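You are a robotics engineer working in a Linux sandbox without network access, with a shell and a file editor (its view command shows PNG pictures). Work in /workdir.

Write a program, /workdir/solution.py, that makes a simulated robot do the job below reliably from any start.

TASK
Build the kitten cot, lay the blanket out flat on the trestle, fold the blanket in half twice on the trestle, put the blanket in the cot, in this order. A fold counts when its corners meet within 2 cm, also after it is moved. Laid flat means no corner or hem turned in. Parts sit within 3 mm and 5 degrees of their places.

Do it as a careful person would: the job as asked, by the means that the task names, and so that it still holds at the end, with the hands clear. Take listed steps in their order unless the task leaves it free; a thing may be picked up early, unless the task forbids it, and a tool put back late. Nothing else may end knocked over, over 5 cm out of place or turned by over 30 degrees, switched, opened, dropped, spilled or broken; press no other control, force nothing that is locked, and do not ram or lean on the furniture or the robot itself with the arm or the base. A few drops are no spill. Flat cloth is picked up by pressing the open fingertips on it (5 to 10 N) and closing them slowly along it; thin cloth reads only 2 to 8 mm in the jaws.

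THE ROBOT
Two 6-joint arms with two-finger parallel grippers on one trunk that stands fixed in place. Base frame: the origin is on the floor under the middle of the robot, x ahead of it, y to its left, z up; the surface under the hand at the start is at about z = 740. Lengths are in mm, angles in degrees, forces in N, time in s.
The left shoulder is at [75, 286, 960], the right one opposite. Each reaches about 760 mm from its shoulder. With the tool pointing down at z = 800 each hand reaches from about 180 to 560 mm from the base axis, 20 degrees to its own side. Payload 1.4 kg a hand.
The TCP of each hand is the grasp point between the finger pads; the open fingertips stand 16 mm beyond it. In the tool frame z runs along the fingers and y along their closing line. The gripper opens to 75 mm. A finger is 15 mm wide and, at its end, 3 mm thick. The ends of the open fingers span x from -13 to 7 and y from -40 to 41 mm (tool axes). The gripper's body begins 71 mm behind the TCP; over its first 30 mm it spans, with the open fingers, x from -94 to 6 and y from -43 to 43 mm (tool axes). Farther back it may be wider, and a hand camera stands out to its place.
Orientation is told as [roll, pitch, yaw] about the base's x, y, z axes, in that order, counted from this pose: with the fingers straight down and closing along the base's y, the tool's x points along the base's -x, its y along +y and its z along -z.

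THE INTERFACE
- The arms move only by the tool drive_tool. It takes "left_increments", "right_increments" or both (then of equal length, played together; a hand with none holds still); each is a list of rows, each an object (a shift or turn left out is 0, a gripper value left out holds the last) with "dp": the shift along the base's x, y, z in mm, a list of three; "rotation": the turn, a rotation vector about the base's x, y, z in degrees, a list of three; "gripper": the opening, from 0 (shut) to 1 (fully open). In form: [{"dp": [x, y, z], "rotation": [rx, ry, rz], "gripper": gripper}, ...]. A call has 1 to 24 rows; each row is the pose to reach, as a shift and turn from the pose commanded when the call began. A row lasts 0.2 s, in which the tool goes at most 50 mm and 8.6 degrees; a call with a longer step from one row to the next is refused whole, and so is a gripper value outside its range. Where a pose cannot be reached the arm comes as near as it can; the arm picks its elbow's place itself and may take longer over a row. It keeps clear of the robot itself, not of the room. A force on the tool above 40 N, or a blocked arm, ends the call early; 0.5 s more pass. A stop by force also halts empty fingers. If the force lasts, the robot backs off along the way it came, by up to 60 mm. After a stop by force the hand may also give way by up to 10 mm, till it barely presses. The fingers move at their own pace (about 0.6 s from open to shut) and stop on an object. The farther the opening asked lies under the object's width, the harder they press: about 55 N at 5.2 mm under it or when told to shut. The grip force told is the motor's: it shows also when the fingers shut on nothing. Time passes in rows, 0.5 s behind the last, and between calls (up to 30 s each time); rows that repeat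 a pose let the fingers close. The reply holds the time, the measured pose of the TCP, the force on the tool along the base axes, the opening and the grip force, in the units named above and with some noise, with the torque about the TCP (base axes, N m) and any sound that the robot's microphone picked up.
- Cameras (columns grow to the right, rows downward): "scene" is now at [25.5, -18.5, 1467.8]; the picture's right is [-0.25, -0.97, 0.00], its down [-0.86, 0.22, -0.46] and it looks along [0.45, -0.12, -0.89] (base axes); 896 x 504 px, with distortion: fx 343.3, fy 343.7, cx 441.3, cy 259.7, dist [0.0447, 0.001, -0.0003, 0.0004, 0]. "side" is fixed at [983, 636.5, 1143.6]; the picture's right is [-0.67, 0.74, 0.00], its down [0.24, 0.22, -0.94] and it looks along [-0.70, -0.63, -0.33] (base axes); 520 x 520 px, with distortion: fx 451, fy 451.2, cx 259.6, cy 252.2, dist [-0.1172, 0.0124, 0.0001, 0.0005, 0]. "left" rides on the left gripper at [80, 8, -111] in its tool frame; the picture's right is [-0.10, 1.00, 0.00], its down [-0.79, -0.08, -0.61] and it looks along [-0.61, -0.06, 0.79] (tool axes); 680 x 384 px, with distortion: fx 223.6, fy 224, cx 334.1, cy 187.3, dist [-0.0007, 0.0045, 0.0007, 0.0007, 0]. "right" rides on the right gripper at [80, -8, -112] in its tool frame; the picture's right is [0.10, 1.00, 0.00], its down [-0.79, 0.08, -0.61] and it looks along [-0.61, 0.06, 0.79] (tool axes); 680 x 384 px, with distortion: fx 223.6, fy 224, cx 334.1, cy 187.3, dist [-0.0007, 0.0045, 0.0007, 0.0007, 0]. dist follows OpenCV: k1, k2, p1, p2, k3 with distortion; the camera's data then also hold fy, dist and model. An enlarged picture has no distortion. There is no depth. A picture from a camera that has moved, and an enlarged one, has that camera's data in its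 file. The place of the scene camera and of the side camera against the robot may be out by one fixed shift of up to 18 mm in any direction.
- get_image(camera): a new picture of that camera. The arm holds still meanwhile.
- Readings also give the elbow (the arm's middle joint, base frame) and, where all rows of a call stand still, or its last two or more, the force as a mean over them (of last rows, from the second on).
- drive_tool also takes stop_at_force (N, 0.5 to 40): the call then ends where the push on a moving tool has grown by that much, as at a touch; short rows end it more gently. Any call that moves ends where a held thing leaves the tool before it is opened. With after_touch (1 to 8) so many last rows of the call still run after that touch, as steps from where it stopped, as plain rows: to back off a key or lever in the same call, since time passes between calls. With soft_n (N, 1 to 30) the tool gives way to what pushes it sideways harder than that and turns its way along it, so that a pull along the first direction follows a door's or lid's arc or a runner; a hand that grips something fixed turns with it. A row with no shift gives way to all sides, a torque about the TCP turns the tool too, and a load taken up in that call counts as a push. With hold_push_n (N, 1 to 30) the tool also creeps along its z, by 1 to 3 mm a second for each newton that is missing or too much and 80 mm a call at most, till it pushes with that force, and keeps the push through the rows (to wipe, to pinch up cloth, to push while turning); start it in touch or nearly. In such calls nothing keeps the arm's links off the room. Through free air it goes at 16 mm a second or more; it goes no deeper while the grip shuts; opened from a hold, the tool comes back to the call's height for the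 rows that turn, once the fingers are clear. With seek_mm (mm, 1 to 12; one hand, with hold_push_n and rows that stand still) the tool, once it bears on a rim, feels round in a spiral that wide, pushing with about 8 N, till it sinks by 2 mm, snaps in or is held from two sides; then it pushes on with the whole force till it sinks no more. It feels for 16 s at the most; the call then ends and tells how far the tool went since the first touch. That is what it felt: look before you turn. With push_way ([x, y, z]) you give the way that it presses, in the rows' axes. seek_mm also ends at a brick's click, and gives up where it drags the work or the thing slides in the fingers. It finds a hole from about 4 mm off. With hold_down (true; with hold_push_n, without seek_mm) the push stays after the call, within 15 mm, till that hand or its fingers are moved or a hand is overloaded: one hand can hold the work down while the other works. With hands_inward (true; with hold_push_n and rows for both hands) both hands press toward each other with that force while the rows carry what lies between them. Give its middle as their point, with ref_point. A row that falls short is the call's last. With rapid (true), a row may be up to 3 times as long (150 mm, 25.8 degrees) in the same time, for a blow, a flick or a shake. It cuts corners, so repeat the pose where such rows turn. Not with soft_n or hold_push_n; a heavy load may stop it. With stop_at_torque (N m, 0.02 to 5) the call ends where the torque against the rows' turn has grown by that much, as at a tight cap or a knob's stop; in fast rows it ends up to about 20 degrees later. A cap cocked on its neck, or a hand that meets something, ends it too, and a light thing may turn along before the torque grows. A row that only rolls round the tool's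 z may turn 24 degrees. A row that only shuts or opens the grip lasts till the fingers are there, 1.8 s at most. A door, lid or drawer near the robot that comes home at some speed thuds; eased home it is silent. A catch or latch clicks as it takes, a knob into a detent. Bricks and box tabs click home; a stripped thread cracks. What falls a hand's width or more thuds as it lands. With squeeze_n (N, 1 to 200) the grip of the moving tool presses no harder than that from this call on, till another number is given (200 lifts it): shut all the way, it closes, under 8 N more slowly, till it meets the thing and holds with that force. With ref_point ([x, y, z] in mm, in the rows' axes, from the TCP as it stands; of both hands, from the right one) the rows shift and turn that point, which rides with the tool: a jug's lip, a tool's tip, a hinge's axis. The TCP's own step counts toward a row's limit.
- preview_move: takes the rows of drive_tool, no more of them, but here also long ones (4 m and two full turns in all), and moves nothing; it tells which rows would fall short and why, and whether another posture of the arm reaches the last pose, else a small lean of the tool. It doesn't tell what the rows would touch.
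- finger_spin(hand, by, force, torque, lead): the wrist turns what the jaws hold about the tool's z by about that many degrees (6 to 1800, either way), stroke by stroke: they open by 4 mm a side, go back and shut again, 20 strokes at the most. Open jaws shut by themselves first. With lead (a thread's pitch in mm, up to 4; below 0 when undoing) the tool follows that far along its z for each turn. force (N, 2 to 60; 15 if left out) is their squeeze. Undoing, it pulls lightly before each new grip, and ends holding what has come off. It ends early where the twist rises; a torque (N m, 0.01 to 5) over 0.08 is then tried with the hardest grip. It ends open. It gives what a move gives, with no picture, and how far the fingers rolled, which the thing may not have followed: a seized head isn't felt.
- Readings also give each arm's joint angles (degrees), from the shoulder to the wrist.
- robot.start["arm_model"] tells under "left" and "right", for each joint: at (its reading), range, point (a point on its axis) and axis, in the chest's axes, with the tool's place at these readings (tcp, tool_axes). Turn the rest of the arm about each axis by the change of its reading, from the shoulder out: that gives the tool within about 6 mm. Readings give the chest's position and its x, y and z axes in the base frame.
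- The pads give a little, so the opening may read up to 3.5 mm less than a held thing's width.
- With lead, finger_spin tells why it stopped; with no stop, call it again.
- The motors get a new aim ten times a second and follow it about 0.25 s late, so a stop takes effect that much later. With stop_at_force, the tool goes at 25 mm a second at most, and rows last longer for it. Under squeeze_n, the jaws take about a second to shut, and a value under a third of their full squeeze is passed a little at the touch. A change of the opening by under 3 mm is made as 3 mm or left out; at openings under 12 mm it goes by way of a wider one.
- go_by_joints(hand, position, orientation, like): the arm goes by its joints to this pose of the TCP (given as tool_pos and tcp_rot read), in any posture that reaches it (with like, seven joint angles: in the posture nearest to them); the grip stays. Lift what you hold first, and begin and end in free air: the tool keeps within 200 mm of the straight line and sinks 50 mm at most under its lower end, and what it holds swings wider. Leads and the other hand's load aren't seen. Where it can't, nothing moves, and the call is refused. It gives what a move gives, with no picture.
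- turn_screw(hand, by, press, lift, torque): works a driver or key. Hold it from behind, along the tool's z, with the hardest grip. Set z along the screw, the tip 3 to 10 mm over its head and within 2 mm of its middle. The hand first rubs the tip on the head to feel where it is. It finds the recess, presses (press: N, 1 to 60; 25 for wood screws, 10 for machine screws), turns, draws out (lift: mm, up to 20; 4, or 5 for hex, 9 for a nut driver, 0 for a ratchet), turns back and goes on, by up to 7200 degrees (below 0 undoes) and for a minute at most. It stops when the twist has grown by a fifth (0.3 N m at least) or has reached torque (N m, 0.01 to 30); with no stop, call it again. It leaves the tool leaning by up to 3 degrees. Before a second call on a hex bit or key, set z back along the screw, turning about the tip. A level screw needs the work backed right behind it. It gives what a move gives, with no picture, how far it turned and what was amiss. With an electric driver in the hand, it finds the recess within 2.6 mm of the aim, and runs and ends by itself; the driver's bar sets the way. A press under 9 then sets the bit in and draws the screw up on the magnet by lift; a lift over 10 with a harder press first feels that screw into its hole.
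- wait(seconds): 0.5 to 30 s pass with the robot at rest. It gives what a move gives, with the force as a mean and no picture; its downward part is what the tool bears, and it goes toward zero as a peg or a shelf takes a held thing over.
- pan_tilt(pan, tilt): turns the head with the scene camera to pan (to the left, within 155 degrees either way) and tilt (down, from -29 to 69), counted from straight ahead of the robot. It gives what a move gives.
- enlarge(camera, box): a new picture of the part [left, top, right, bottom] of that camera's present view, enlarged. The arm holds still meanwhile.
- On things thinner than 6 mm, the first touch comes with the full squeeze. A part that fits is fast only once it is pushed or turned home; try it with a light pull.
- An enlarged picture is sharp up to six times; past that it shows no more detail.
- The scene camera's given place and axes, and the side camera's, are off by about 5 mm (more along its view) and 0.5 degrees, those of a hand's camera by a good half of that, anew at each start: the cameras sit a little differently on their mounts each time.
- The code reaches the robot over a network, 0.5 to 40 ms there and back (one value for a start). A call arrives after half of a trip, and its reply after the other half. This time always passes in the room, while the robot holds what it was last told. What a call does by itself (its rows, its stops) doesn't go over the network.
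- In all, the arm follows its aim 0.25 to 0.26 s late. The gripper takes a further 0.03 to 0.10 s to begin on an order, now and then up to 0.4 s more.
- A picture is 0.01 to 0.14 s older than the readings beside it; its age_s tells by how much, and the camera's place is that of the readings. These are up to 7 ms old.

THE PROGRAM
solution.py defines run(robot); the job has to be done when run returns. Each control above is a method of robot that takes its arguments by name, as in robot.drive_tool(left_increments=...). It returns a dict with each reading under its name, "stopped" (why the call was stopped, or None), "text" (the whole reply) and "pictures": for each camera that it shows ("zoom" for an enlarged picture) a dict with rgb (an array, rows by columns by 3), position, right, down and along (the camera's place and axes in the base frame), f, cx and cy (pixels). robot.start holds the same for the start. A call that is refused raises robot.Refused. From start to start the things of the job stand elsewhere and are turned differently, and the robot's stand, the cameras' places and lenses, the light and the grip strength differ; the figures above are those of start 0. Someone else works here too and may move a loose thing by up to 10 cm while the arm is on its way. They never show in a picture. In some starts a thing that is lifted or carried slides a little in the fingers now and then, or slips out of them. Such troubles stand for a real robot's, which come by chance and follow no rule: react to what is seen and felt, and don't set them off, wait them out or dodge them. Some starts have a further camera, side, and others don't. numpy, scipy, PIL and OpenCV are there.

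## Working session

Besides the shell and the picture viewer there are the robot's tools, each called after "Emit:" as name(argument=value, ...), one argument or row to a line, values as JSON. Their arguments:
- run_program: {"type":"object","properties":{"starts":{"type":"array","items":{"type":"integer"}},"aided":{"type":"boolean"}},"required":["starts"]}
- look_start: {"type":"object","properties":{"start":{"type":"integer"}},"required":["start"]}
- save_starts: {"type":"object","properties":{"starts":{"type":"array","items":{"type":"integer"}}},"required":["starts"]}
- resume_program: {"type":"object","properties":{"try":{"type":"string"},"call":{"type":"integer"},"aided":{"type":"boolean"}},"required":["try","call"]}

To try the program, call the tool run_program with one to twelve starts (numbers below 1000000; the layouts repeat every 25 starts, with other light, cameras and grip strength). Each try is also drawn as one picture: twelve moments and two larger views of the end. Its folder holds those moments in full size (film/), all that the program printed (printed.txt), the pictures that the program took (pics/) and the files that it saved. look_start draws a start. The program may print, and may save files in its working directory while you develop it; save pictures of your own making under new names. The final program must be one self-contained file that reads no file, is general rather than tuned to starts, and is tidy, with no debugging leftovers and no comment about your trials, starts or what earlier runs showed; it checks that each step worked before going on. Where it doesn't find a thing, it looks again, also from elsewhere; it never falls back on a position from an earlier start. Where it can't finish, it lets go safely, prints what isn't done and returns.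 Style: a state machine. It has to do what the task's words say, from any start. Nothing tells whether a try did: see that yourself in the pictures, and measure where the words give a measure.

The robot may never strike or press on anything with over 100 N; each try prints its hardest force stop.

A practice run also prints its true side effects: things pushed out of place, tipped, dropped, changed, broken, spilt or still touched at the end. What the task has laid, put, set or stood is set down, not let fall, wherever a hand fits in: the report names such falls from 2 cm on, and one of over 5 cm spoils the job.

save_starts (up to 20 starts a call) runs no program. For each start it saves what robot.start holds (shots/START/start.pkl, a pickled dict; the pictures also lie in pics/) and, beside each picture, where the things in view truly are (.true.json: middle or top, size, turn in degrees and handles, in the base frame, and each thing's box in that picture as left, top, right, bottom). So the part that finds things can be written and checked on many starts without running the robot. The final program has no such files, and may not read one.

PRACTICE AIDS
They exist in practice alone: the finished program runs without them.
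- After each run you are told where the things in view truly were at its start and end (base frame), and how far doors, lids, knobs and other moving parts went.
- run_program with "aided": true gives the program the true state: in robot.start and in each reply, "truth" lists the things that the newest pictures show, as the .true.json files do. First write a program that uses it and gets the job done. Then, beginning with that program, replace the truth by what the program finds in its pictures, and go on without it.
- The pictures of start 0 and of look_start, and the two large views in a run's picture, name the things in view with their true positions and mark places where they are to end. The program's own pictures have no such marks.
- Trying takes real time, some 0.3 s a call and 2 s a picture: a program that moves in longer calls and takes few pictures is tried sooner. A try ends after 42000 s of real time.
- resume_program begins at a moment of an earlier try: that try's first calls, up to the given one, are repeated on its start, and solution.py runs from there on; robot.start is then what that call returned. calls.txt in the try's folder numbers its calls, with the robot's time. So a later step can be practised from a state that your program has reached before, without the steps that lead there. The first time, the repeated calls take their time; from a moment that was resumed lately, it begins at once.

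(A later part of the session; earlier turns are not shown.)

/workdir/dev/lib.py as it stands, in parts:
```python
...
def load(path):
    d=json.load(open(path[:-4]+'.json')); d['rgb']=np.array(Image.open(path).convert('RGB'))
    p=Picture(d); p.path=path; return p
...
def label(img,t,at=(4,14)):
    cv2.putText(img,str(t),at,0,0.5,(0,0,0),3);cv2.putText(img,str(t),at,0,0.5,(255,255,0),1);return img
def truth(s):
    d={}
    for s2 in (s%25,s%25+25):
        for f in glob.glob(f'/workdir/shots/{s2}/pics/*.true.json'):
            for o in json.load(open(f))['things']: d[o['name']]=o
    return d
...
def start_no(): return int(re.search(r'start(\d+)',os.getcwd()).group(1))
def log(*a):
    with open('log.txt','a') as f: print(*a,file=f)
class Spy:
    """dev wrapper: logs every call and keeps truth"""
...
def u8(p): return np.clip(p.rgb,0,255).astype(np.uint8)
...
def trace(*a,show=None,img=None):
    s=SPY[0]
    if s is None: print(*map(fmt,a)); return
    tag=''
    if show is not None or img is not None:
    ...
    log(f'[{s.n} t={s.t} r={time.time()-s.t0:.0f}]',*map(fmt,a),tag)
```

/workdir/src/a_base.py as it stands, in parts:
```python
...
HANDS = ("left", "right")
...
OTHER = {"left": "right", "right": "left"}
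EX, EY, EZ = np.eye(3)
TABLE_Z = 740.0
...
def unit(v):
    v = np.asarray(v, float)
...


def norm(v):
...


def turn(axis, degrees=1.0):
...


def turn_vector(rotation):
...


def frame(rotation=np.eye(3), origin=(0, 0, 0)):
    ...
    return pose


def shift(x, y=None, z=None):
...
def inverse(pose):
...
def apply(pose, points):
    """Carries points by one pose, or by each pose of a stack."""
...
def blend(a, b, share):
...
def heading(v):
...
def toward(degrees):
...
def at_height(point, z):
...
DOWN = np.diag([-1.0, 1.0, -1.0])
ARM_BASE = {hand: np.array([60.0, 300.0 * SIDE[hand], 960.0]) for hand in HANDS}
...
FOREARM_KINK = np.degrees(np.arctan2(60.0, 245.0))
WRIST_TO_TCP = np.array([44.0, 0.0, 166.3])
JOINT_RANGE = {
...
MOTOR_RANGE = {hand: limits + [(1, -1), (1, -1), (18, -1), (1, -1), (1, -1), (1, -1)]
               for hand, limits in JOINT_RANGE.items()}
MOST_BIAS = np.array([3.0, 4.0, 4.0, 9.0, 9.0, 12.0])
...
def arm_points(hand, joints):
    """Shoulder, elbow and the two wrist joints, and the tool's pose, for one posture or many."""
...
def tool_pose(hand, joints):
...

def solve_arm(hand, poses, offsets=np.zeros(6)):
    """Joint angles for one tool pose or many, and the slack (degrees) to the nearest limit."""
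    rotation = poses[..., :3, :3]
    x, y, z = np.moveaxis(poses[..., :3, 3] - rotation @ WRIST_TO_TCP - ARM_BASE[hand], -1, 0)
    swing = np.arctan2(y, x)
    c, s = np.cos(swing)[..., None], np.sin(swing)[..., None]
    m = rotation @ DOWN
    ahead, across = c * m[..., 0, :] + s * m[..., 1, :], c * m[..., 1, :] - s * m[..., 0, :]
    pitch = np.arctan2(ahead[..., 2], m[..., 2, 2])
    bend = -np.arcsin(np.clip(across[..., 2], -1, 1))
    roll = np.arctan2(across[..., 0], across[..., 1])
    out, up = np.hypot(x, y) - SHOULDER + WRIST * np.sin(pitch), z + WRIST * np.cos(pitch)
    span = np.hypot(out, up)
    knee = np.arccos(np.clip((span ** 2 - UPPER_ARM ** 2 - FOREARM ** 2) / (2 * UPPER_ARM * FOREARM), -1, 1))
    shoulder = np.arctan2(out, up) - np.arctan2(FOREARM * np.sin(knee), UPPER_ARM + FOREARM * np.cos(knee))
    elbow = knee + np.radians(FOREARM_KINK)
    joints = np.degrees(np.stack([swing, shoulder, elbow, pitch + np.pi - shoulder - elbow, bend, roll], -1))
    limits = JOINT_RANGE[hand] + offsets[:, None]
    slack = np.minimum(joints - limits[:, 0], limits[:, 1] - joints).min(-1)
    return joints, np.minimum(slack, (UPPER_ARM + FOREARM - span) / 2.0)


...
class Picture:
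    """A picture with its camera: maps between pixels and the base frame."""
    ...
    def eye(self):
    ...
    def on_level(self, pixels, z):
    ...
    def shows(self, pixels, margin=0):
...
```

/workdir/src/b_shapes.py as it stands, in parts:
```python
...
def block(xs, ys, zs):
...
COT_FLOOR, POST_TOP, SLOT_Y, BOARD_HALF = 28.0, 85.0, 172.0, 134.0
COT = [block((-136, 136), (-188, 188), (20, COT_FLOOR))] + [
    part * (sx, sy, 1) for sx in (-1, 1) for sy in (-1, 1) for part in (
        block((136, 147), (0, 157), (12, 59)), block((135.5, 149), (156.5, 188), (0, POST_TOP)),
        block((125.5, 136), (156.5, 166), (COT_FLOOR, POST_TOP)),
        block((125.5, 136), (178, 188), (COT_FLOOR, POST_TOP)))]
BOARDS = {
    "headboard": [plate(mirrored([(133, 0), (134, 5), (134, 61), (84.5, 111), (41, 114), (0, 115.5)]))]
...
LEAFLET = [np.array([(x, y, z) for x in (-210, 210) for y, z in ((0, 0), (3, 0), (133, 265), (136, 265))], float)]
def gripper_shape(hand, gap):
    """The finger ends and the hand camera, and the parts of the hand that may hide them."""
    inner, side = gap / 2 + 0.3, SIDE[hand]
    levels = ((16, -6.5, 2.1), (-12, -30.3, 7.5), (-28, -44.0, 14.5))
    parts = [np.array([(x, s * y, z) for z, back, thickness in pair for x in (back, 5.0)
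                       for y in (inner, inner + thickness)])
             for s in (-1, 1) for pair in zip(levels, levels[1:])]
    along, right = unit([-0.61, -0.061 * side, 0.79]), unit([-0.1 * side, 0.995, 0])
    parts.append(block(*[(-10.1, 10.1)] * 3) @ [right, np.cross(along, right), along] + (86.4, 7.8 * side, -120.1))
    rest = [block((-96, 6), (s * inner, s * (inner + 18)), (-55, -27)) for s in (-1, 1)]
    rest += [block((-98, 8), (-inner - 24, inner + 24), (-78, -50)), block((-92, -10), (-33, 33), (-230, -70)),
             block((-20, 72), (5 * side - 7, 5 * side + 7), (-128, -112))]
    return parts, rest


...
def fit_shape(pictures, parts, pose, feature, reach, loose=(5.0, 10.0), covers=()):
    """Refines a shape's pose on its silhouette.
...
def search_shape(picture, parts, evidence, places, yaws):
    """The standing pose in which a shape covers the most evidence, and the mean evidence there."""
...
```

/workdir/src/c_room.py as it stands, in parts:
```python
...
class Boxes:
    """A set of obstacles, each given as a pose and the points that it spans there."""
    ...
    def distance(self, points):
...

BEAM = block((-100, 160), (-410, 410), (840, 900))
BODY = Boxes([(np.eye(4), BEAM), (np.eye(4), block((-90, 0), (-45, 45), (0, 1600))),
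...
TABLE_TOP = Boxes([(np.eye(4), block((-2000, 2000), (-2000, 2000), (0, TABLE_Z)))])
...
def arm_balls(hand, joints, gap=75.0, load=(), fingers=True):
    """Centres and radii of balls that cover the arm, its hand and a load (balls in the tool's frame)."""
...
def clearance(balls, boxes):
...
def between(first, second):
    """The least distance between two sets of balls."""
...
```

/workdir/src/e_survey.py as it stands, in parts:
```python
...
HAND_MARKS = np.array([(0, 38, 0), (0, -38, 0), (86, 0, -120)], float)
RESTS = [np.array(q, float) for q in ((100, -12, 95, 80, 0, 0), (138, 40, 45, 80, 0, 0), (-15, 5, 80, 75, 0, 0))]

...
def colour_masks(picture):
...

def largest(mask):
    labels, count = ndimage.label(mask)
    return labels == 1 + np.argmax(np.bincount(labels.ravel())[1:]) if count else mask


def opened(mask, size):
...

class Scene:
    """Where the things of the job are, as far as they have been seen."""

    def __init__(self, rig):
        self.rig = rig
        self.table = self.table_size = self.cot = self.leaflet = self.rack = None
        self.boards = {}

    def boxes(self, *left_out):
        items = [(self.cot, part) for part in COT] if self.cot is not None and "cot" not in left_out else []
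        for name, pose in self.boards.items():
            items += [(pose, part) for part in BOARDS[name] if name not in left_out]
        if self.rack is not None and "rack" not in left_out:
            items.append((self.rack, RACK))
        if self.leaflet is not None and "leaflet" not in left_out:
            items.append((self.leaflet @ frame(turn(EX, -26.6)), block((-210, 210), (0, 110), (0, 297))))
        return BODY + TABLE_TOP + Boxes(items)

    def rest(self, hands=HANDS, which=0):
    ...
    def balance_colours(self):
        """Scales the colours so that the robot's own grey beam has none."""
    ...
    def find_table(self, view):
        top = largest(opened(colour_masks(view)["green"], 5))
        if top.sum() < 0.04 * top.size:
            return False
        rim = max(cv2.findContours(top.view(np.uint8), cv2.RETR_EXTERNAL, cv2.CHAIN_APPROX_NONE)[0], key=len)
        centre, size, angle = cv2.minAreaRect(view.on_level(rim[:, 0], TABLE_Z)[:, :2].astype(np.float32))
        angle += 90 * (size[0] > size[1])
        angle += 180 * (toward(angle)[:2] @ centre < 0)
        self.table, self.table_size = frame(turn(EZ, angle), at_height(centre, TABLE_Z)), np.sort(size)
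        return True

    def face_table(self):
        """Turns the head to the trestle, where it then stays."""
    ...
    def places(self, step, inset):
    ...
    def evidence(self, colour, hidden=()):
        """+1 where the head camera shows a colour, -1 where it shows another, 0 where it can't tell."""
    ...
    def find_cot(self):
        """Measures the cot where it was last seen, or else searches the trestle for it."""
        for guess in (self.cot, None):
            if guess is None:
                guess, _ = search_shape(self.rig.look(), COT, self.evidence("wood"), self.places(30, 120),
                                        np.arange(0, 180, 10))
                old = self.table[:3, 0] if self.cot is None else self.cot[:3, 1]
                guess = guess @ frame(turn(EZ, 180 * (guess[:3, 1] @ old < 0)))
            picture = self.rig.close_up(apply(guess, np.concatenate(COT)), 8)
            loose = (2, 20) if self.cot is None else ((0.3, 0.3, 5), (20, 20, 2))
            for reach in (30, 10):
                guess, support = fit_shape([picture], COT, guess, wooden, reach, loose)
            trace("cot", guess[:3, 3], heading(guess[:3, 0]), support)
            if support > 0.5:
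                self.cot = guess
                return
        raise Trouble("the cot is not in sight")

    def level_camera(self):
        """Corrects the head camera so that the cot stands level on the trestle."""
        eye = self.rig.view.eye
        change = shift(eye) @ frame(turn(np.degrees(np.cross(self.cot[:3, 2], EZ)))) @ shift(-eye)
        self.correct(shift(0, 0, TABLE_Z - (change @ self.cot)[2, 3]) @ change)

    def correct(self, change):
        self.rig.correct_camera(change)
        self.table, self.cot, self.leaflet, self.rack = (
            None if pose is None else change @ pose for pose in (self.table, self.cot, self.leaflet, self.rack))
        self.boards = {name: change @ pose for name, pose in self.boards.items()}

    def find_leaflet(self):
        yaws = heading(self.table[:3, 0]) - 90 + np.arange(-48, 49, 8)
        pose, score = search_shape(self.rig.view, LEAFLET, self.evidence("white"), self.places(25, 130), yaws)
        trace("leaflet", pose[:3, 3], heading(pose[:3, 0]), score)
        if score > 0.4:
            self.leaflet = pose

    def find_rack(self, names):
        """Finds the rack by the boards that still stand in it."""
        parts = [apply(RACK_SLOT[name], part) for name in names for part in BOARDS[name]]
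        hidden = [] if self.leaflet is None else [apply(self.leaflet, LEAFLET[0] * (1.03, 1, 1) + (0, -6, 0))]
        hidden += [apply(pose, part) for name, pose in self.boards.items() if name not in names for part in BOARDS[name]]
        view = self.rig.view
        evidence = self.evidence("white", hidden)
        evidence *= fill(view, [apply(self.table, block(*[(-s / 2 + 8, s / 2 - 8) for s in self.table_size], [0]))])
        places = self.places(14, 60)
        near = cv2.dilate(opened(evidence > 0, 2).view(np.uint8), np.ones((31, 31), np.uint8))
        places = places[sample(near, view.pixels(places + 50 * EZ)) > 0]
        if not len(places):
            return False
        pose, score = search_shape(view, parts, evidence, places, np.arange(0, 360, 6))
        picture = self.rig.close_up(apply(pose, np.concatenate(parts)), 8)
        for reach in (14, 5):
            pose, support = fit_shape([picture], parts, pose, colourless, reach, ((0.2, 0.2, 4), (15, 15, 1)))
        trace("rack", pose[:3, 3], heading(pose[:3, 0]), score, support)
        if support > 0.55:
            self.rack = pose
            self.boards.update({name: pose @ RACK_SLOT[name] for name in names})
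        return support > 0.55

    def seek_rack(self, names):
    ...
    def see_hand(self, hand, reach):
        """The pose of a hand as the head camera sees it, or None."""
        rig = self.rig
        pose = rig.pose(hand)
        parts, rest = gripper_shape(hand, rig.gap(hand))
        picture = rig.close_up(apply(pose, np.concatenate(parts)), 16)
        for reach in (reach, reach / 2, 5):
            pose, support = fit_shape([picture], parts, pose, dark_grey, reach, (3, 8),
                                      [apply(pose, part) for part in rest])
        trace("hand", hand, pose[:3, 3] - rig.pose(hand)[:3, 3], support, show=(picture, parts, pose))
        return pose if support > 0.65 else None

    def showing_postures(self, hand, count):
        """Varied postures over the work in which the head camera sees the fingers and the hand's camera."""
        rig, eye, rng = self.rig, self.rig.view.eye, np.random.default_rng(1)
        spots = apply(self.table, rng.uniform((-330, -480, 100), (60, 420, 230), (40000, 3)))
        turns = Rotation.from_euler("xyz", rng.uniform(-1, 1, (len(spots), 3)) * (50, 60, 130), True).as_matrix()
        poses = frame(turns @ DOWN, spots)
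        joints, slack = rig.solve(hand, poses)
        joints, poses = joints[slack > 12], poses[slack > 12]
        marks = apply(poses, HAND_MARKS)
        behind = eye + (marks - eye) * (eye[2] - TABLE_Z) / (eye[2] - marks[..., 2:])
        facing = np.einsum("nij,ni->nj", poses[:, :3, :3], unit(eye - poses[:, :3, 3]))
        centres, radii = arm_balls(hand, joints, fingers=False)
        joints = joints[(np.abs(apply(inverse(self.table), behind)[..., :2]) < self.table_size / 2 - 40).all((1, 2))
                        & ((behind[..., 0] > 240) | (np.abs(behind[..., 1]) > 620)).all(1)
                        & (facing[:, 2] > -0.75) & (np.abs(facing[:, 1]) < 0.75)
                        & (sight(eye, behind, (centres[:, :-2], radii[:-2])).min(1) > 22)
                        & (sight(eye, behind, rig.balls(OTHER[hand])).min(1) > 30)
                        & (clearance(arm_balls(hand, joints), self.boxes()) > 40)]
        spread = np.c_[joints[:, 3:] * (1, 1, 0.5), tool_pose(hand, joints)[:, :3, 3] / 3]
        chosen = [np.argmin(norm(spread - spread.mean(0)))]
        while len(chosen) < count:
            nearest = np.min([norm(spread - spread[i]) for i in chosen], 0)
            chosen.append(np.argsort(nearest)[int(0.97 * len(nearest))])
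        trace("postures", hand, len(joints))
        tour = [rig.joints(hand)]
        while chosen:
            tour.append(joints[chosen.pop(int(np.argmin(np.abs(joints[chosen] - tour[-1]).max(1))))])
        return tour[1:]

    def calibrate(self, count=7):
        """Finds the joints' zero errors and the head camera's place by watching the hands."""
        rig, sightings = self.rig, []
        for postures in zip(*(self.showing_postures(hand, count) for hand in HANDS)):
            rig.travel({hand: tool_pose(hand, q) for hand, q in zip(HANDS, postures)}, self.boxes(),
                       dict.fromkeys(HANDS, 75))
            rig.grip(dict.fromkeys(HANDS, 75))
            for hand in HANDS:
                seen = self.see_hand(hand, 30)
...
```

View /tmp/m.png

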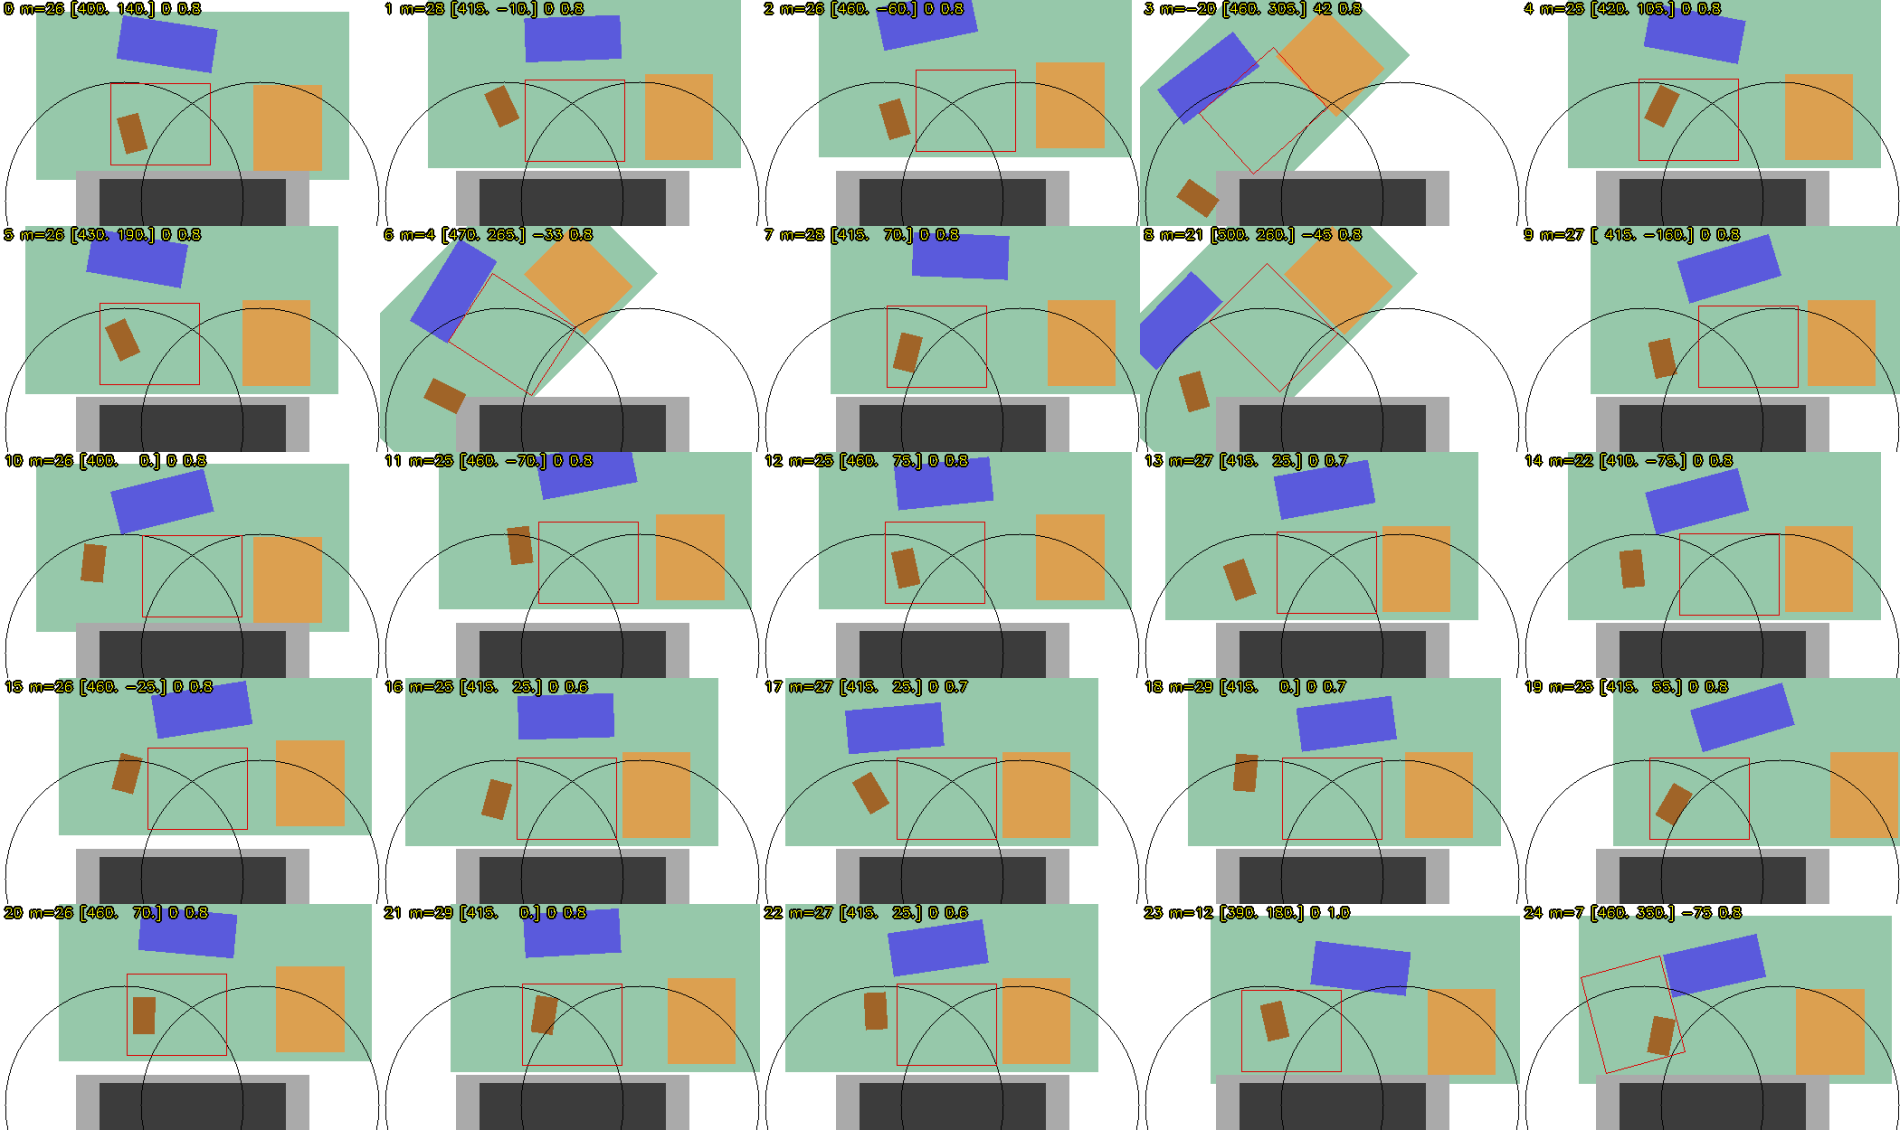

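```bash
cd /workdir && cat > src/d_rig.py <<'E'


# ---------------------------------------------------------------- the robot

class Trouble(Exception):
    """A step did not work out."""


class Calibration:
    """How an arm's readings differ from where it is: a shift, and a zero and a gain for each joint."""

    SPREAD = np.r_[12, 12, 6, 0.5, 0.5, 0.5, 3, 3, 3, np.full(6, 0.008)]
    MIDDLE = np.array([0, 30, 90, 40, 0, 0])

    def __init__(self, hand, values=np.zeros(15)):
        self.hand, self.values = hand, values

    def _error(self, joints):
        return self.values[3:9] + self.values[9:] * (joints - self.MIDDLE)

    def joints(self, told):
        joints = solve_arm(self.hand, shift(self.values[:3]) @ told)[0]
        return joints + self._error(joints)

    def told(self, joints):
        return shift(-self.values[:3]) @ tool_pose(self.hand, joints - self._error(joints))


class Rig:
    """Moves the arms to absolute poses and takes pictures, both corrected by what it has measured."""

    ROW_MM, ROW_DEGREES, ROWS = 46.0, 7.8, 24
    STIFFNESS = np.array([80.0, 80.0, 80.0, 10.0, 10.0, 10.0]) * 1000

    def __init__(self, robot):
        self.robot = robot
        self.reading = robot.start
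        self.calibration = {hand: Calibration(hand) for hand in HANDS}
        self.bias = unbiased(HANDS)
        self.command = {hand: self.told(hand) for hand in HANDS}
        self.sent, self.goal, self.queue = dict(self.command), dict(self.command), []
        self.opening = {hand: self.gap(hand) for hand in HANDS}
        self.load = {hand: () for hand in HANDS}
        self.gains, self.correction = np.ones(3), np.eye(4)
        self.view = Picture(robot.start["pictures"]["scene"])

    def told(self, hand):
        rotation = Rotation.from_euler("xyz", self.reading[hand + "_tcp_rot"], True).as_matrix()
        return frame(rotation @ DOWN, self.reading[hand + "_tool_pos"])

    def solve(self, hand, poses):
        joints, slack = solve_arm(hand, poses)
        return joints, np.minimum(slack, solve_arm(hand, self.calibration[hand].told(joints))[1])

    def joints(self, hand):
        return self.calibration[hand].joints(self.told(hand))

    def pose(self, hand):
        return tool_pose(hand, self.joints(hand))

    def gap(self, hand):
        return self.reading[hand + "_finger_gap"]

    def posture(self, hand):
        return solve_arm(hand, self.goal[hand])[0]

    def balls(self, hand):
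        return arm_balls(hand, self.posture(hand), self.opening[hand], self.load[hand])

    def lean(self, hand, force):
        """The bias with which the soft joints push with a force at the fingertips."""
        tips = tip(tool_pose(hand, self.posture(hand) + np.r_[np.zeros((1, 6)), 0.1 * np.eye(6)]))
        return self.bias[hand] + np.degrees((tips[1:] - tips[0]) / np.radians(0.1) @ force / self.STIFFNESS)

    def play(self, paths, grips=None, pace=1.0, bias=None, rows=1, more=False, **options):
        """Plays joint paths of equal length together, easing in and out.

        grips gives a hand's opening, or its openings spread over the move; bias the joint angles
        by which the command is to lie past the path's end. With more, the move goes out with the next one.
        """
        bias = {hand: (bias or {}).get(hand, self.bias[hand]) for hand in paths}
        motor, effort = {}, 1e-6
        for hand, path in paths.items():
            aims = solve_arm(hand, self.calibration[hand].told(path))[0]
            first = solve_arm(hand, self.command[hand])[0] - aims[0]
            motor[hand] = np.clip(aims + np.linspace(first, bias[hand], len(path)), *MOTOR_RANGE[hand].T)
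            poses = tool_pose(hand, motor[hand])
            turns = Rotation.from_matrix(poses[1:, :3, :3] @ poses[:-1, :3, :3].swapaxes(1, 2)).magnitude()
            effort = np.maximum.reduce([effort + 0 * turns, np.degrees(turns) / self.ROW_DEGREES,
                                        norm(np.diff(poses[:, :3, 3], axis=0)) / self.ROW_MM / pace,
                                        np.abs(np.diff(motor[hand], axis=0)).max(1) / 12.0])
        spent = np.r_[0, np.cumsum(effort)]
        rows = max(rows, int(np.ceil(spent[-1] + min(2.0, 1.5 * np.sqrt(spent[-1])))))
        speeds = np.minimum(np.minimum(np.arange(1, rows + 1), np.arange(rows, 0, -1)), 3)
        while spent[-1] * speeds.max() / speeds.sum() > 1:
            speeds = np.insert(speeds, len(speeds) // 2, speeds.max())
        marks = spent[-1] * np.cumsum(speeds) / speeds.sum()
        rows = [{} for _ in marks]
        for hand, path in paths.items():
            track = tool_pose(hand, np.stack([np.interp(marks, spent, q) for q in motor[hand].T], 1))
            grip = np.ravel((grips or {}).get(hand, self.opening[hand]))
            openings = np.interp(np.linspace(0, 1, len(marks) + 1)[1:], np.linspace(0, 1, len(grip)), grip)
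            for row, pose, opening in zip(rows, track, openings):
                row[hand] = pose, opening
            self.command[hand], self.opening[hand] = rows[-1][hand]
            self.goal[hand], self.bias[hand] = tool_pose(hand, path[-1]), bias[hand]
        self.queue += rows
        while self.queue and not more:
            self._send(options)

    def _send(self, options):
        rows, self.queue = self.queue[:self.ROWS], self.queue[self.ROWS:]
        hands = [hand for hand in HANDS if any(hand in row for row in rows)]
        increments = {}
        for hand in hands:
            start, step = self.sent[hand], {"dp": [0, 0, 0]}
            for row in rows:
                if hand in row:
                    pose, opening = row[hand]
                    step = {"dp": (pose[:3, 3] - start[:3, 3]).round(3).tolist(),
                            "rotation": turn_vector(pose[:3, :3] @ start[:3, :3].T).round(3).tolist(),
                            "gripper": float(np.clip(opening / 75.0, 0, 1))}
                    self.sent[hand] = pose
                increments.setdefault(hand + "_increments", []).append(step)
        self.reading = self.robot.drive_tool(**increments, **options)
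        if self.reading["stopped"]:
            self.queue = []
            for hand in hands:
                self.sent[hand], self.goal[hand], self.bias[hand] = self.told(hand), self.pose(hand), np.zeros(6)
            self.command = dict(self.sent)
            raise Trouble("a move was stopped: %s" % self.reading["stopped"])

    def move(self, goals, grips=None, **options):
        """Moves hands in straight lines, each to a pose or through equally many poses."""
        self.play({hand: solve_arm(hand, dense([self.goal[hand], *np.reshape(goal, (-1, 4, 4))]))[0]
                   for hand, goal in goals.items()}, grips, **options)

    def stay(self, hands, grips=None, **options):
        self.move({hand: self.goal[hand] for hand in hands}, grips, **options)

    def sag(self, hands):
        """The bias that takes out what leaves the hands off their goals."""
        return {hand: np.clip(self.bias[hand] + self.posture(hand) - self.joints(hand), -MOST_BIAS, MOST_BIAS)
                for hand in hands}

    def settle(self, hands, tolerance=2.0, rounds=3):
        probes = np.array([(0, 0, 16), (60, 0, 0), (0, 60, 0)])
        for _ in range(rounds):
            off = [hand for hand in hands
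                   if norm(apply(self.goal[hand], probes) - apply(self.pose(hand), probes)).max() > tolerance]
            if off:
                self.stay(off, bias=self.sag(off))

    def route(self, hand, end, boxes, margin=20.0):
        """A clear joint path to a posture, straight or by way of two others; None if there is none."""
        start, other, rng = self.posture(hand), self.balls(OTHER[hand]), np.random.default_rng(0)

        def room(path):
            balls = arm_balls(hand, path, self.opening[hand] if len(self.load[hand]) else 75, self.load[hand])
            return np.minimum(clearance(balls, boxes), between(balls, other))

        shares = np.linspace(0, 1, 49)
        ends = np.minimum(room(np.array([start, end])) - 2, margin)
        needed = np.interp(shares, [0, 0.2, 0.8, 1], [ends[0], margin, margin, ends[1]])
        if between(arm_balls(hand, end), other) < -15:
            return None
        for attempt in range(300):
            lift = np.array([0, -1, -0.3, 0, 0, 0]) * min(attempt, 4) * 6
            stray = (rng.normal(size=6) + 0.5 * rng.normal(size=(2, 6))) * min(max(attempt - 4, 0) ** 0.7 * 2, 40)
            stops = np.clip(np.linspace(start, end, 4)[1:3] + lift + stray, *(MOTOR_RANGE[hand] + (6, -6)).T)
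            stops = np.r_[[start], stops if attempt else np.linspace(start, end, 4)[1:3], [end]]
            path = np.stack([np.interp(shares, np.linspace(0, 1, 4), q) for q in stops.T], 1)
            wrists = arm_points(hand, path)[0][:, 3] - ARM_BASE[hand]
            ahead = wrists[:, 0] * np.cos(np.radians(path[:, 0])) + wrists[:, 1] * np.sin(np.radians(path[:, 0]))
            if ahead.min() > min(80, ahead[0] - 1, ahead[-1] - 1) and (room(path) >= needed).all():
                return path
        return None

    def travel(self, goals, boxes, grips=None, **options):
        """Takes hands through free air to poses, together where their ways are clear of each other."""
        paths = {hand: self.route(hand, solve_arm(hand, pose)[0], boxes) for hand, pose in goals.items()}
        paths = {hand: path for hand, path in paths.items() if path is not None}
        if not paths:
            raise Trouble("no clear way for the arm")
        if len(paths) == 2:
            gaps = between(*(arm_balls(hand, paths[hand], 75, self.load[hand]) for hand in HANDS))
            if gaps.min() < min(15, gaps[0] - 2, gaps[-1] - 2):
                paths.popitem()
        self.play(paths, grips, bias=unbiased(hand for hand in paths if not len(self.load[hand])), **options)
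        if len(paths) < len(goals):
            self.travel({hand: pose for hand, pose in goals.items() if hand not in paths}, boxes, grips, **options)

    def look(self):
        self.view = Picture(self.robot.get_image(camera="scene")["pictures"]["scene"], self.gains, self.correction)
        return self.view

    def close_up(self, points, margin=4):
        pixels = self.view.pixels(points)
        low = np.clip(pixels.min(0) - margin, 0, self.view.size - 20)
        high = np.clip(pixels.max(0) + margin, low + 20, self.view.size)
        reply = self.robot.enlarge(camera="scene", box=[int(v) for v in np.r_[low, high]])
        return Picture(reply["pictures"]["zoom"], self.gains, self.correction)


def unbiased(hands):
    return {hand: np.zeros(6) for hand in hands}


def dense(poses, steps=8):
    """Tool poses between the given ones, with the fingertips going in straight lines."""
    ends = np.asarray(poses) @ shift(TIP)
    between_them = [blend(a, b, (i + 1) / steps) for a, b in zip(ends, ends[1:]) for i in range(steps)]
    return np.array([ends[0]] + between_them) @ shift(-TIP)
E
python - <<'E'
p='/workdir/src/a_base.py'; s=open(p).read()
s=s.replace("def solve_arm(hand, poses, offsets=np.zeros(6)):","def solve_arm(hand, poses):").replace("JOINT_RANGE[hand] + offsets[:, None]","JOINT_RANGE[hand]")
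s=s.replace("WRIST_TO_TCP = np.array([44.0, 0.0, 166.3])","WRIST_TO_TCP, TIP = np.array([44.0, 0.0, 166.3]), np.array([0.0, 0.0, 15.5])")
s=s.replace('''def solve_arm(''','''def tip(poses):
    return poses[..., :3, 3] + poses[..., :3, :3] @ TIP


def solve_arm(''')
open(p,'w').write(s)
p='/workdir/src/b_shapes.py'; s=open(p).read()
s=s.replace("((16, -6.5, 2.1), (-12, -30.3, 7.5), (-28, -44.0, 14.5))","((15.4, -5.6, 2.1), (-12.6, -29.4, 7.5), (-28.6, -43.1, 14.5))").replace("for x in (back, 5.0)","for x in (back, 5.9)").replace("(86.4, 7.8 * side, -120.1)","(86.5, 8.2 * side, -121.6)")
open(p,'w').write(s)
p='/workdir/src/c_room.py'; s=open(p).read()
s=s.replace("(-410, 410), (840, 900)","(-402, 402), (840, 900)")
open(p,'w').write(s)
p='/workdir/src/e_survey.py'; s=open(p).read()
s=s.replace("((100, -12, 95, 80, 0, 0), (138, 40, 45, 80, 0, 0), (-15, 5, 80, 75, 0, 0))","((135, 35, 55, 80, 0, 0), (-15, 5, 80, 75, 0, 0), (100, -12, 95, 80, 0, 0))")
s=s.replace("self.cot = self.leaflet = self.rack = None","self.cot = self.leaflet = self.rack = self.heap = None")
s=s.replace('''        items = [(self.cot, part) for part in COT] if self.cot is not None and "cot" not in left_out else []
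        for name, pose in self.boards.items():
            items += [(pose, part) for part in BOARDS[name] if name not in left_out]
''','''        items = [(pose, np.concatenate(BOARDS[name])) for name, pose in self.boards.items() if name not in left_out]
        if self.cot is not None and "cot" not in left_out:
            items += [(self.cot, part) for part in COT_BOXES]
        if self.heap is not None and "blanket" not in left_out:
            items.append(self.heap)
''')
s=s.replace('''        top = largest(opened(colour_masks(view)["green"], 5))
        if top.sum() < 0.04 * top.size:
            return False
        rim = max(cv2.findContours(top.view(np.uint8), cv2.RETR_EXTERNAL, cv2.CHAIN_APPROX_NONE)[0], key=len)
''','''        top = largest(opened(colour_masks(view)["green"], 5), 0.06)
        if top.sum() < 0.04 * top.size:
            return False
        rim = np.concatenate(cv2.findContours(top.view(np.uint8), cv2.RETR_EXTERNAL, cv2.CHAIN_APPROX_NONE)[0])
''')
s=s.replace('''def largest(mask):
    labels, count = ndimage.label(mask)
    return labels == 1 + np.argmax(np.bincount(labels.ravel())[1:]) if count else mask
''','''def largest(mask, share=1.0):
    """The largest patch of a mask, with those that have a given share of its size."""
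    labels = ndimage.label(mask)[0]
    sizes = np.bincount(labels.ravel(), mask.ravel())
    return (sizes >= max(share * sizes.max(), 1))[labels]
''')
a=s.index('    def level_camera'); b=s.index('    def find_rack')
s=s[:a]+'''    def level_camera(self):
        """Corrects the head camera so that the cot stands level on the trestle."""
        rig = self.rig
        change = shift(rig.view.eye) @ frame(turn(np.degrees(np.cross(self.cot[:3, 2], EZ)))) @ shift(-rig.view.eye)
        change = shift(0, 0, TABLE_Z - (change @ self.cot)[2, 3]) @ change
        rig.correction, rig.view.pose, self.cot = (change @ pose for pose in (rig.correction, rig.view.pose, self.cot))

    def find_leaflet(self):
        view = self.rig.view
        yaws = heading(self.table[:3, 0]) - 90 + np.arange(-48, 49, 8)
        pose, score = search_shape(view, LEAFLET, self.evidence("white"), self.places(25, 130), yaws)
        if score > 0.4:
            for reach in (40, 12):
                pose, support = fit_shape([view], LEAFLET, pose, colourless, reach, ((0.1, 0.1, 5), (20, 20, 0.5)))
            trace("leaflet", pose[:3, 3], heading(pose[:3, 0]), score, support)
            self.leaflet = pose

'''+s[b:]
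s=s.replace("LEAFLET[0] * (1.03, 1, 1) + (0, -6, 0)","LEAFLET[0] * (1.04, 1.1, 1.03) + (0, -8, 0)")
s=s.replace('''                self.rig.look()
            if self.find_rack(names):''','''                self.rig.look()
            if self.find_rack(names):''')
a=s.index('    def calibrate')
s=s[:a]+'''    def check_hand(self, hand, reach=14):
        """Adds a sighting of a hand, if there is one to be had, and refits its arm's calibration."""
        rig, seen = self.rig, self.see_hand(hand, reach)
        if seen is None:
            return
        marks = apply(seen, HAND_MARKS)
        self.sightings[hand].append((rig.told(hand), marks))
        told, marks = map(np.array, zip(*self.sightings[hand]))
        rays = unit(marks - rig.view.eye)

        def misses(values):
            error = apply(tool_pose(hand, Calibration(hand, values).joints(told)), HAND_MARKS) - marks - 3.0 * rays
            error -= 0.7 * rays * (error * rays).sum(-1, keepdims=True)
            return np.r_[np.ravel(error / (1 + (error / 3) ** 2) ** 0.25) / 1.5, values / Calibration.SPREAD]

        fit = optimize.least_squares(misses, rig.calibration[hand].values, x_scale=Calibration.SPREAD)
        trace("calibration", hand, len(told), fit.x[:9], fit.cost)
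        aim = rig.calibration[hand].told(rig.posture(hand))
        rig.calibration[hand] = Calibration(hand, fit.x)
        rig.goal[hand] = tool_pose(hand, rig.calibration[hand].joints(aim))

    def calibrate(self):
        """Shows each hand to the head camera in several postures."""
        rig = self.rig
        for hand in HANDS:
            for count in (7, 10):
                if len(self.sightings[hand]) < 5:
                    for posture in self.showing_postures(hand, count):
                        rig.travel({hand: tool_pose(hand, posture)}, self.boxes(), {hand: 75}, more=True)
                        rig.stay([hand])
                        self.check_hand(hand, 40 if len(self.sightings[hand]) < 3 else 20)
            if len(self.sightings[hand]) < 4:
                raise Trouble("the %s hand was not seen well enough" % hand)
            self.rest([hand], 2)

    def find_blanket(self):
        """The blanket's outline, from a close-up of where it was or else from a search of the trestle."""
        rig = self.rig
        for search in (self.heap is None, True):
            if search:
                around = Outline(rig.look(), self.on_table).points
            else:
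                around = apply(self.heap[0], self.heap[1] * (1, 1, 0))
            picture = rig.close_up(around, 14)
            outline = Outline(picture, self.on_table, search)
            if len(outline.points) and picture.shows(picture.pixels(outline.points), 3).all():
                break
        self.expect_blanket(outline.points)
        return outline

    def expect_blanket(self, points):
        centre, size, angle = cv2.minAreaRect(np.float32(points)[:, :2])
        self.heap = (frame(turn(EZ, angle), at_height(centre, TABLE_Z)),
                     block(*[(-s / 2, s / 2) for s in size], (0, 75)))

    def on_table(self, points, inset=0.0):
        return (np.abs(apply(inverse(self.table), points)[..., :2]) < self.table_size / 2 - inset).all(-1)

    def survey(self):
        self.balance_colours()
        self.rest()
        self.face_table()
        self.find_cot()
        self.level_camera()
        self.find_table(self.rig.view)
        self.find_leaflet()
        self.find_blanket()
        self.seek_rack(list(BOARDS))
        self.rest(which=2)
        self.calibrate()
'''
s=s.replace("        self.boards = {}\n","        self.boards, self.sightings = {}, {hand: [] for hand in HANDS}\n")
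s=s.replace("(np.abs(apply(inverse(self.table), behind)[..., :2]) < self.table_size / 2 - 40).all((1, 2))","self.on_table(behind, 40).all(1)")
s=s.replace("np.random.default_rng(1)","np.random.default_rng(count)")
s=s.replace("rng.uniform((-330, -480, 100), (60, 420, 230), (40000, 3))","rng.uniform((-330, -480, 60), (60, 420, 230), (40000, 3))")
s=s.replace(", support, show=(picture, parts, pose))",", support)")
s=s.replace('''class Scene:''','''class Outline:
    """The blanket's silhouette, laid onto the trestle: points 2 mm apart, counter-clockwise."""

    def __init__(self, picture, on_table, needed=True, level=TABLE_Z + 4):
        self.picture, self.points = picture, np.zeros((0, 3))
        mask = opened(colour_masks(picture)["cloth"], 3).view(np.uint8)
        mask = cv2.morphologyEx(mask, cv2.MORPH_CLOSE, np.ones((3, 3), np.uint8))
        rims = [picture.on_level(rim[:, 0], level) for rim in
                cv2.findContours(mask, cv2.RETR_EXTERNAL, cv2.CHAIN_APPROX_NONE)[0] if len(rim) > 60]
        rims = [rim for rim in rims if on_table(rim).mean() > 0.5 and abs(enclosed(rim)) > 8000]
        if rims:
            rim = max(rims, key=lambda rim: abs(enclosed(rim)))
            rim = ndimage.gaussian_filter1d(rim if enclosed(rim) > 0 else rim[::-1], 1.5, axis=0, mode="wrap")
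            rim = np.r_[rim, rim[:1]]
            run = np.r_[0, np.cumsum(norm(np.diff(rim, axis=0)))]
            self.points = np.stack([np.interp(np.arange(0, run[-1] - 1, 2.0), run, c) for c in rim.T], 1)
            self.area = enclosed(self.points)
        elif needed:
            raise Trouble("the blanket is not in sight")


def enclosed(points):
    return np.cross(points, np.roll(points, -1, 0))[:, 2].sum() / 2


class Scene:''')
open(p,'w').write(s)
p='/workdir/src/b_shapes.py'; s=open(p).read()
s=s.replace('''BOARDS = {''','''COT_BOXES = [block((-136, 136), (-188, 188), (0, COT_FLOOR))] + [
    part * (sx, 1, 1) for sx in (-1, 1) for part in (
        block((136, 147), (-157, 157), (0, 59)), block((125.5, 149), (156.5, 188), (0, POST_TOP)),
        block((125.5, 149), (-188, -156.5), (0, POST_TOP)))]
BOARDS = {''')
open(p,'w').write(s)
E
cat > src/f_reach.py <<'E'


# ---------------------------------------------------------------- choosing the hand's attitude along a path

def attitudes(twists, sways, nods):
    """Turns of the tool about the vertical, about its closing line and across that line."""
    angles = block(twists, sways, nods)
    return angles, Rotation.from_euler("ZXY", angles[:, [0, 2, 1]], True).as_matrix() @ DOWN


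LEVEL = attitudes(np.arange(-50, 51, 10), np.arange(-55, 56, 5), (-4, 0, 4))
FREE = attitudes(np.arange(-90, 91, 15), np.arange(-72, 73, 12), np.arange(-72, 73, 12))


class Station:
    """A point on a fingertip path.

    closing is the heading of the jaws' closing line and nod how far the fingers should point that way;
    care weighs leaving that attitude: by twisting, by swaying about the closing line and by nodding.
    """

    def __init__(self, point, closing, nod=0.0, care=(0.3, 0.3, 0.3), choices=FREE, opening=0.0, margin=12.0):
        self.point, self.closing, self.nod, self.care = np.asarray(point, float), closing, nod, care
        self.choices, self.opening, self.margin = choices, opening, margin


def plan_path(rig, hand, stations, boxes, flip, start=None, others=None):
    """The best tool poses for a row of stations and their cost, or (None, inf).

    flip turns the hand by half a turn; others are the other arm's postures at these stations.
    """
    layers = []
    totals, before = np.zeros(1), None if start is None else start[None]
    for index, station in enumerate(stations):
        angles, turns = station.choices
        turns = turn(EZ, station.closing - 90) @ turns @ turn(EZ, 180 * flip)
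        poses = frame(turns, station.point - turns @ TIP)
        joints, slack = rig.solve(hand, poses)
        costs = (((angles - (0, 0, station.nod)) * station.care / 20) ** 2).sum(1) + (np.maximum(14 - slack, 0) / 8) ** 2
        order = np.argsort(costs)
        order = order[slack[order] > 4][:600]
        balls = arm_balls(hand, joints[order], station.opening)
        room = np.minimum(clearance(balls, boxes), clearance(arm_balls(hand, joints[order], fingers=False), TABLE_TOP))
        if others is not None:
            room = np.minimum(room, between(balls, arm_balls(OTHER[hand], others[index], station.opening)))
        room = np.minimum(room, 3 * (apply(poses[order], [(-96, 0, -45)])[:, 0, 2] - TABLE_Z - 10))
        costs[order] += (np.maximum(station.margin + 20 - room, 0) / 14) ** 2
        order = order[room > station.margin][:250]
        if not len(order):
            return None, np.inf
        steps = np.zeros((1, len(order)))
        if before is not None:
            steps = (((joints[order] - before[:, None]) / 50) ** 2).sum(-1)
        layers.append((poses[order], np.argmin(totals[:, None] + steps, 0)))
        totals, before = (totals[:, None] + steps).min(0) + costs[order], joints[order]
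    path, best = [], np.argmin(totals)
    for poses, back in reversed(layers):
        path.insert(0, poses[best])
        best = back[best]
    return np.array(path), totals.min()


def plan_paths(rig, stations, boxes, flips=None):
    """Paths for one hand or for two that keep clear of each other: ({hand: poses}, {hand: flip}, cost).

    With flips given, the hands already hold something and go on from where they are.
    """
    def options(hand, others=None):
        return [plan_path(rig, hand, stations[hand], boxes, flip, rig.posture(hand) if flips else None, others) + (flip,)
                for flip in ([flips[hand]] if flips else (0, 1))]

    def summary(plans):
        return ({hand: plan[0] for hand, plan in plans.items()}, {hand: plan[2] for hand, plan in plans.items()},
                sum(plan[1] for plan in plans.values()))

    alone = {}
    for hand in stations:
        alone[hand] = min(options(hand), key=lambda plan: plan[1])
        if alone[hand][0] is None:
            return summary(alone)
    postures = {hand: solve_arm(hand, plan[0])[0] for hand, plan in alone.items()}
    if len(alone) == 1 or between(*(arm_balls(hand, postures[hand], 60) for hand in HANDS)).min() > 25:
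        return summary(alone)
    return min((summary({**alone, hand: min(options(hand, postures[OTHER[hand]]), key=lambda plan: plan[1])})
                for hand in HANDS), key=lambda plan: plan[2])
E
```

```text
(no output)
```

```bash
cd /workdir && python - <<'E'
p='/workdir/src/e_survey.py'; s=open(p).read()
s=s.replace("        return BODY + TABLE_TOP + Boxes(items)","        return BODY + Boxes(items + ([] if \"table\" in left_out else TABLE_TOP.items))")
s=s.replace('''def enclosed(points):''','''def enclosed(points):''').replace('''            raise Trouble("the blanket is not in sight")

''','''            raise Trouble("the blanket is not in sight")

    def tips(self):
        """The points where the outline sticks out, the most corner-like first."""
        points, tips = self.points, []
        bend = turning(points, 12)
        for index in np.flatnonzero((bend == ndimage.maximum_filter1d(bend, 21, mode="wrap")) & (bend > 35)):
            near = (index + np.arange(-4, 5)) % len(points)
            tips.append(Tip(points, near[np.argmax(turning(points, 4)[near])]))
        return sorted(tips, key=lambda tip: -tip.score)


class Tip:
    """A point of an outline, with the two edges that meet there and how much it looks like a true corner."""

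    def __init__(self, points, index):
        self.index, self.point = index, points[index]
        arms = [points[(index + way * np.arange(2, 16)) % len(points)] for way in (1, -1)]
        self.edges = unit([arm[-4:].mean(0) - arm[:4].mean(0) for arm in arms])
        self.inward = heading(self.edges.sum(0))
        self.angle = np.degrees(np.arccos(self.edges[0] @ self.edges[1]))
        self.bow = max(np.abs(np.cross(edge, arm - arm.mean(0))[:, 2]).max() for edge, arm in zip(self.edges, arms))
        self.score = np.exp(-((self.angle - 88) / 22) ** 2 - (self.bow / 1.5) ** 2)


def turning(points, span):
    """By how many degrees a closed line turns left over a span of points on either side."""
    before, after = points - np.roll(points, span, 0), np.roll(points, -span, 0) - points
    return np.degrees(np.arctan2(np.cross(before, after)[:, 2], (before * after).sum(1)))

''')
open(p,'w').write(s)
E
cat >> dev/lib.py <<'E'
def show_outline(o,T=None,marks=()):
    p=o.picture; im=u8(p)
    for u in p.pixels(o.points[::2]): cv2.circle(im,tuple((u*16).astype(int)),10,(255,255,0),-1,cv2.LINE_AA,4)
    for t in o.tips():
        u=p.pixels(t.point); cv2.circle(im,tuple(u.astype(int)),5,(0,255,255),1); label(im,f'{t.score:.2f}',tuple(p.pixels(t.point-22*toward(t.inward)).astype(int)-(14,-4)))
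    if T is not None and 'blanket' in T:
        for i,c in enumerate(T['blanket']['own_corners']):
            u=p.pixels(c).astype(int); cv2.drawMarker(im,tuple(u),(255,255,255),cv2.MARKER_CROSS,12,1); cv2.putText(im,str(i),tuple(u+(5,-5)),0,0.7,(255,255,255),2)
    for m in marks: cv2.drawMarker(im,tuple(p.pixels(m).astype(int)),(0,0,255),cv2.MARKER_TILTED_CROSS,10,2)
    return im
E
cat > solution.py <<'E'
import sys; sys.path.insert(0,'/workdir/dev')
from lib import *
import traceback
def run(robot):
  try:
    robot=Spy(robot); g=Rig(robot); sc=Scene(g); T=truth(start_no())
    sc.survey()
    o=sc.find_blanket(); trace('blanket',o.area,img=show_outline(o,robot.T))
    # touch test
    for hand,y in (('left',120),('right',-200)):
      for x in (-290,-30):
        p=apply(sc.table,[(x,y,0)])[0]
        if Boxes([sc.heap]).distance(p)<35: p=apply(sc.table,[(x,y+50*SIDE[hand],0)])[0]
        st=[Station(p+(0,0,40),heading(sc.table[:3,0]),choices=LEVEL,opening=10)]
        paths,fl,c=plan_paths(g,{hand:st},sc.boxes('table'))
        if not np.isfinite(c): log('no plan',hand,p); continue
        P=paths[hand][0]; g.travel({hand:P},sc.boxes(),{hand:0}); e0=tip(g.pose(hand))-tip(P); g.settle([hand]); e1=tip(g.pose(hand))-tip(P)
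        g.move({hand:shift(0,0,-40)@P},pace=.3); z=[tip(g.pose(hand))-p]; b=g.bias[hand]
        for f in (4,4):
            g.stay([hand],bias={hand:g.lean(hand,-f*EZ)},rows=2); z.append(tip(g.pose(hand))-p)
        trace('touch',hand,p,e0,e1,*z,g.reading[hand+'_contact_force'])
        g.move({hand:P},bias={hand:b})
      sc.rest([hand],2)
  except Exception: log(traceback.format_exc())
E
```

```text
(no output)
```

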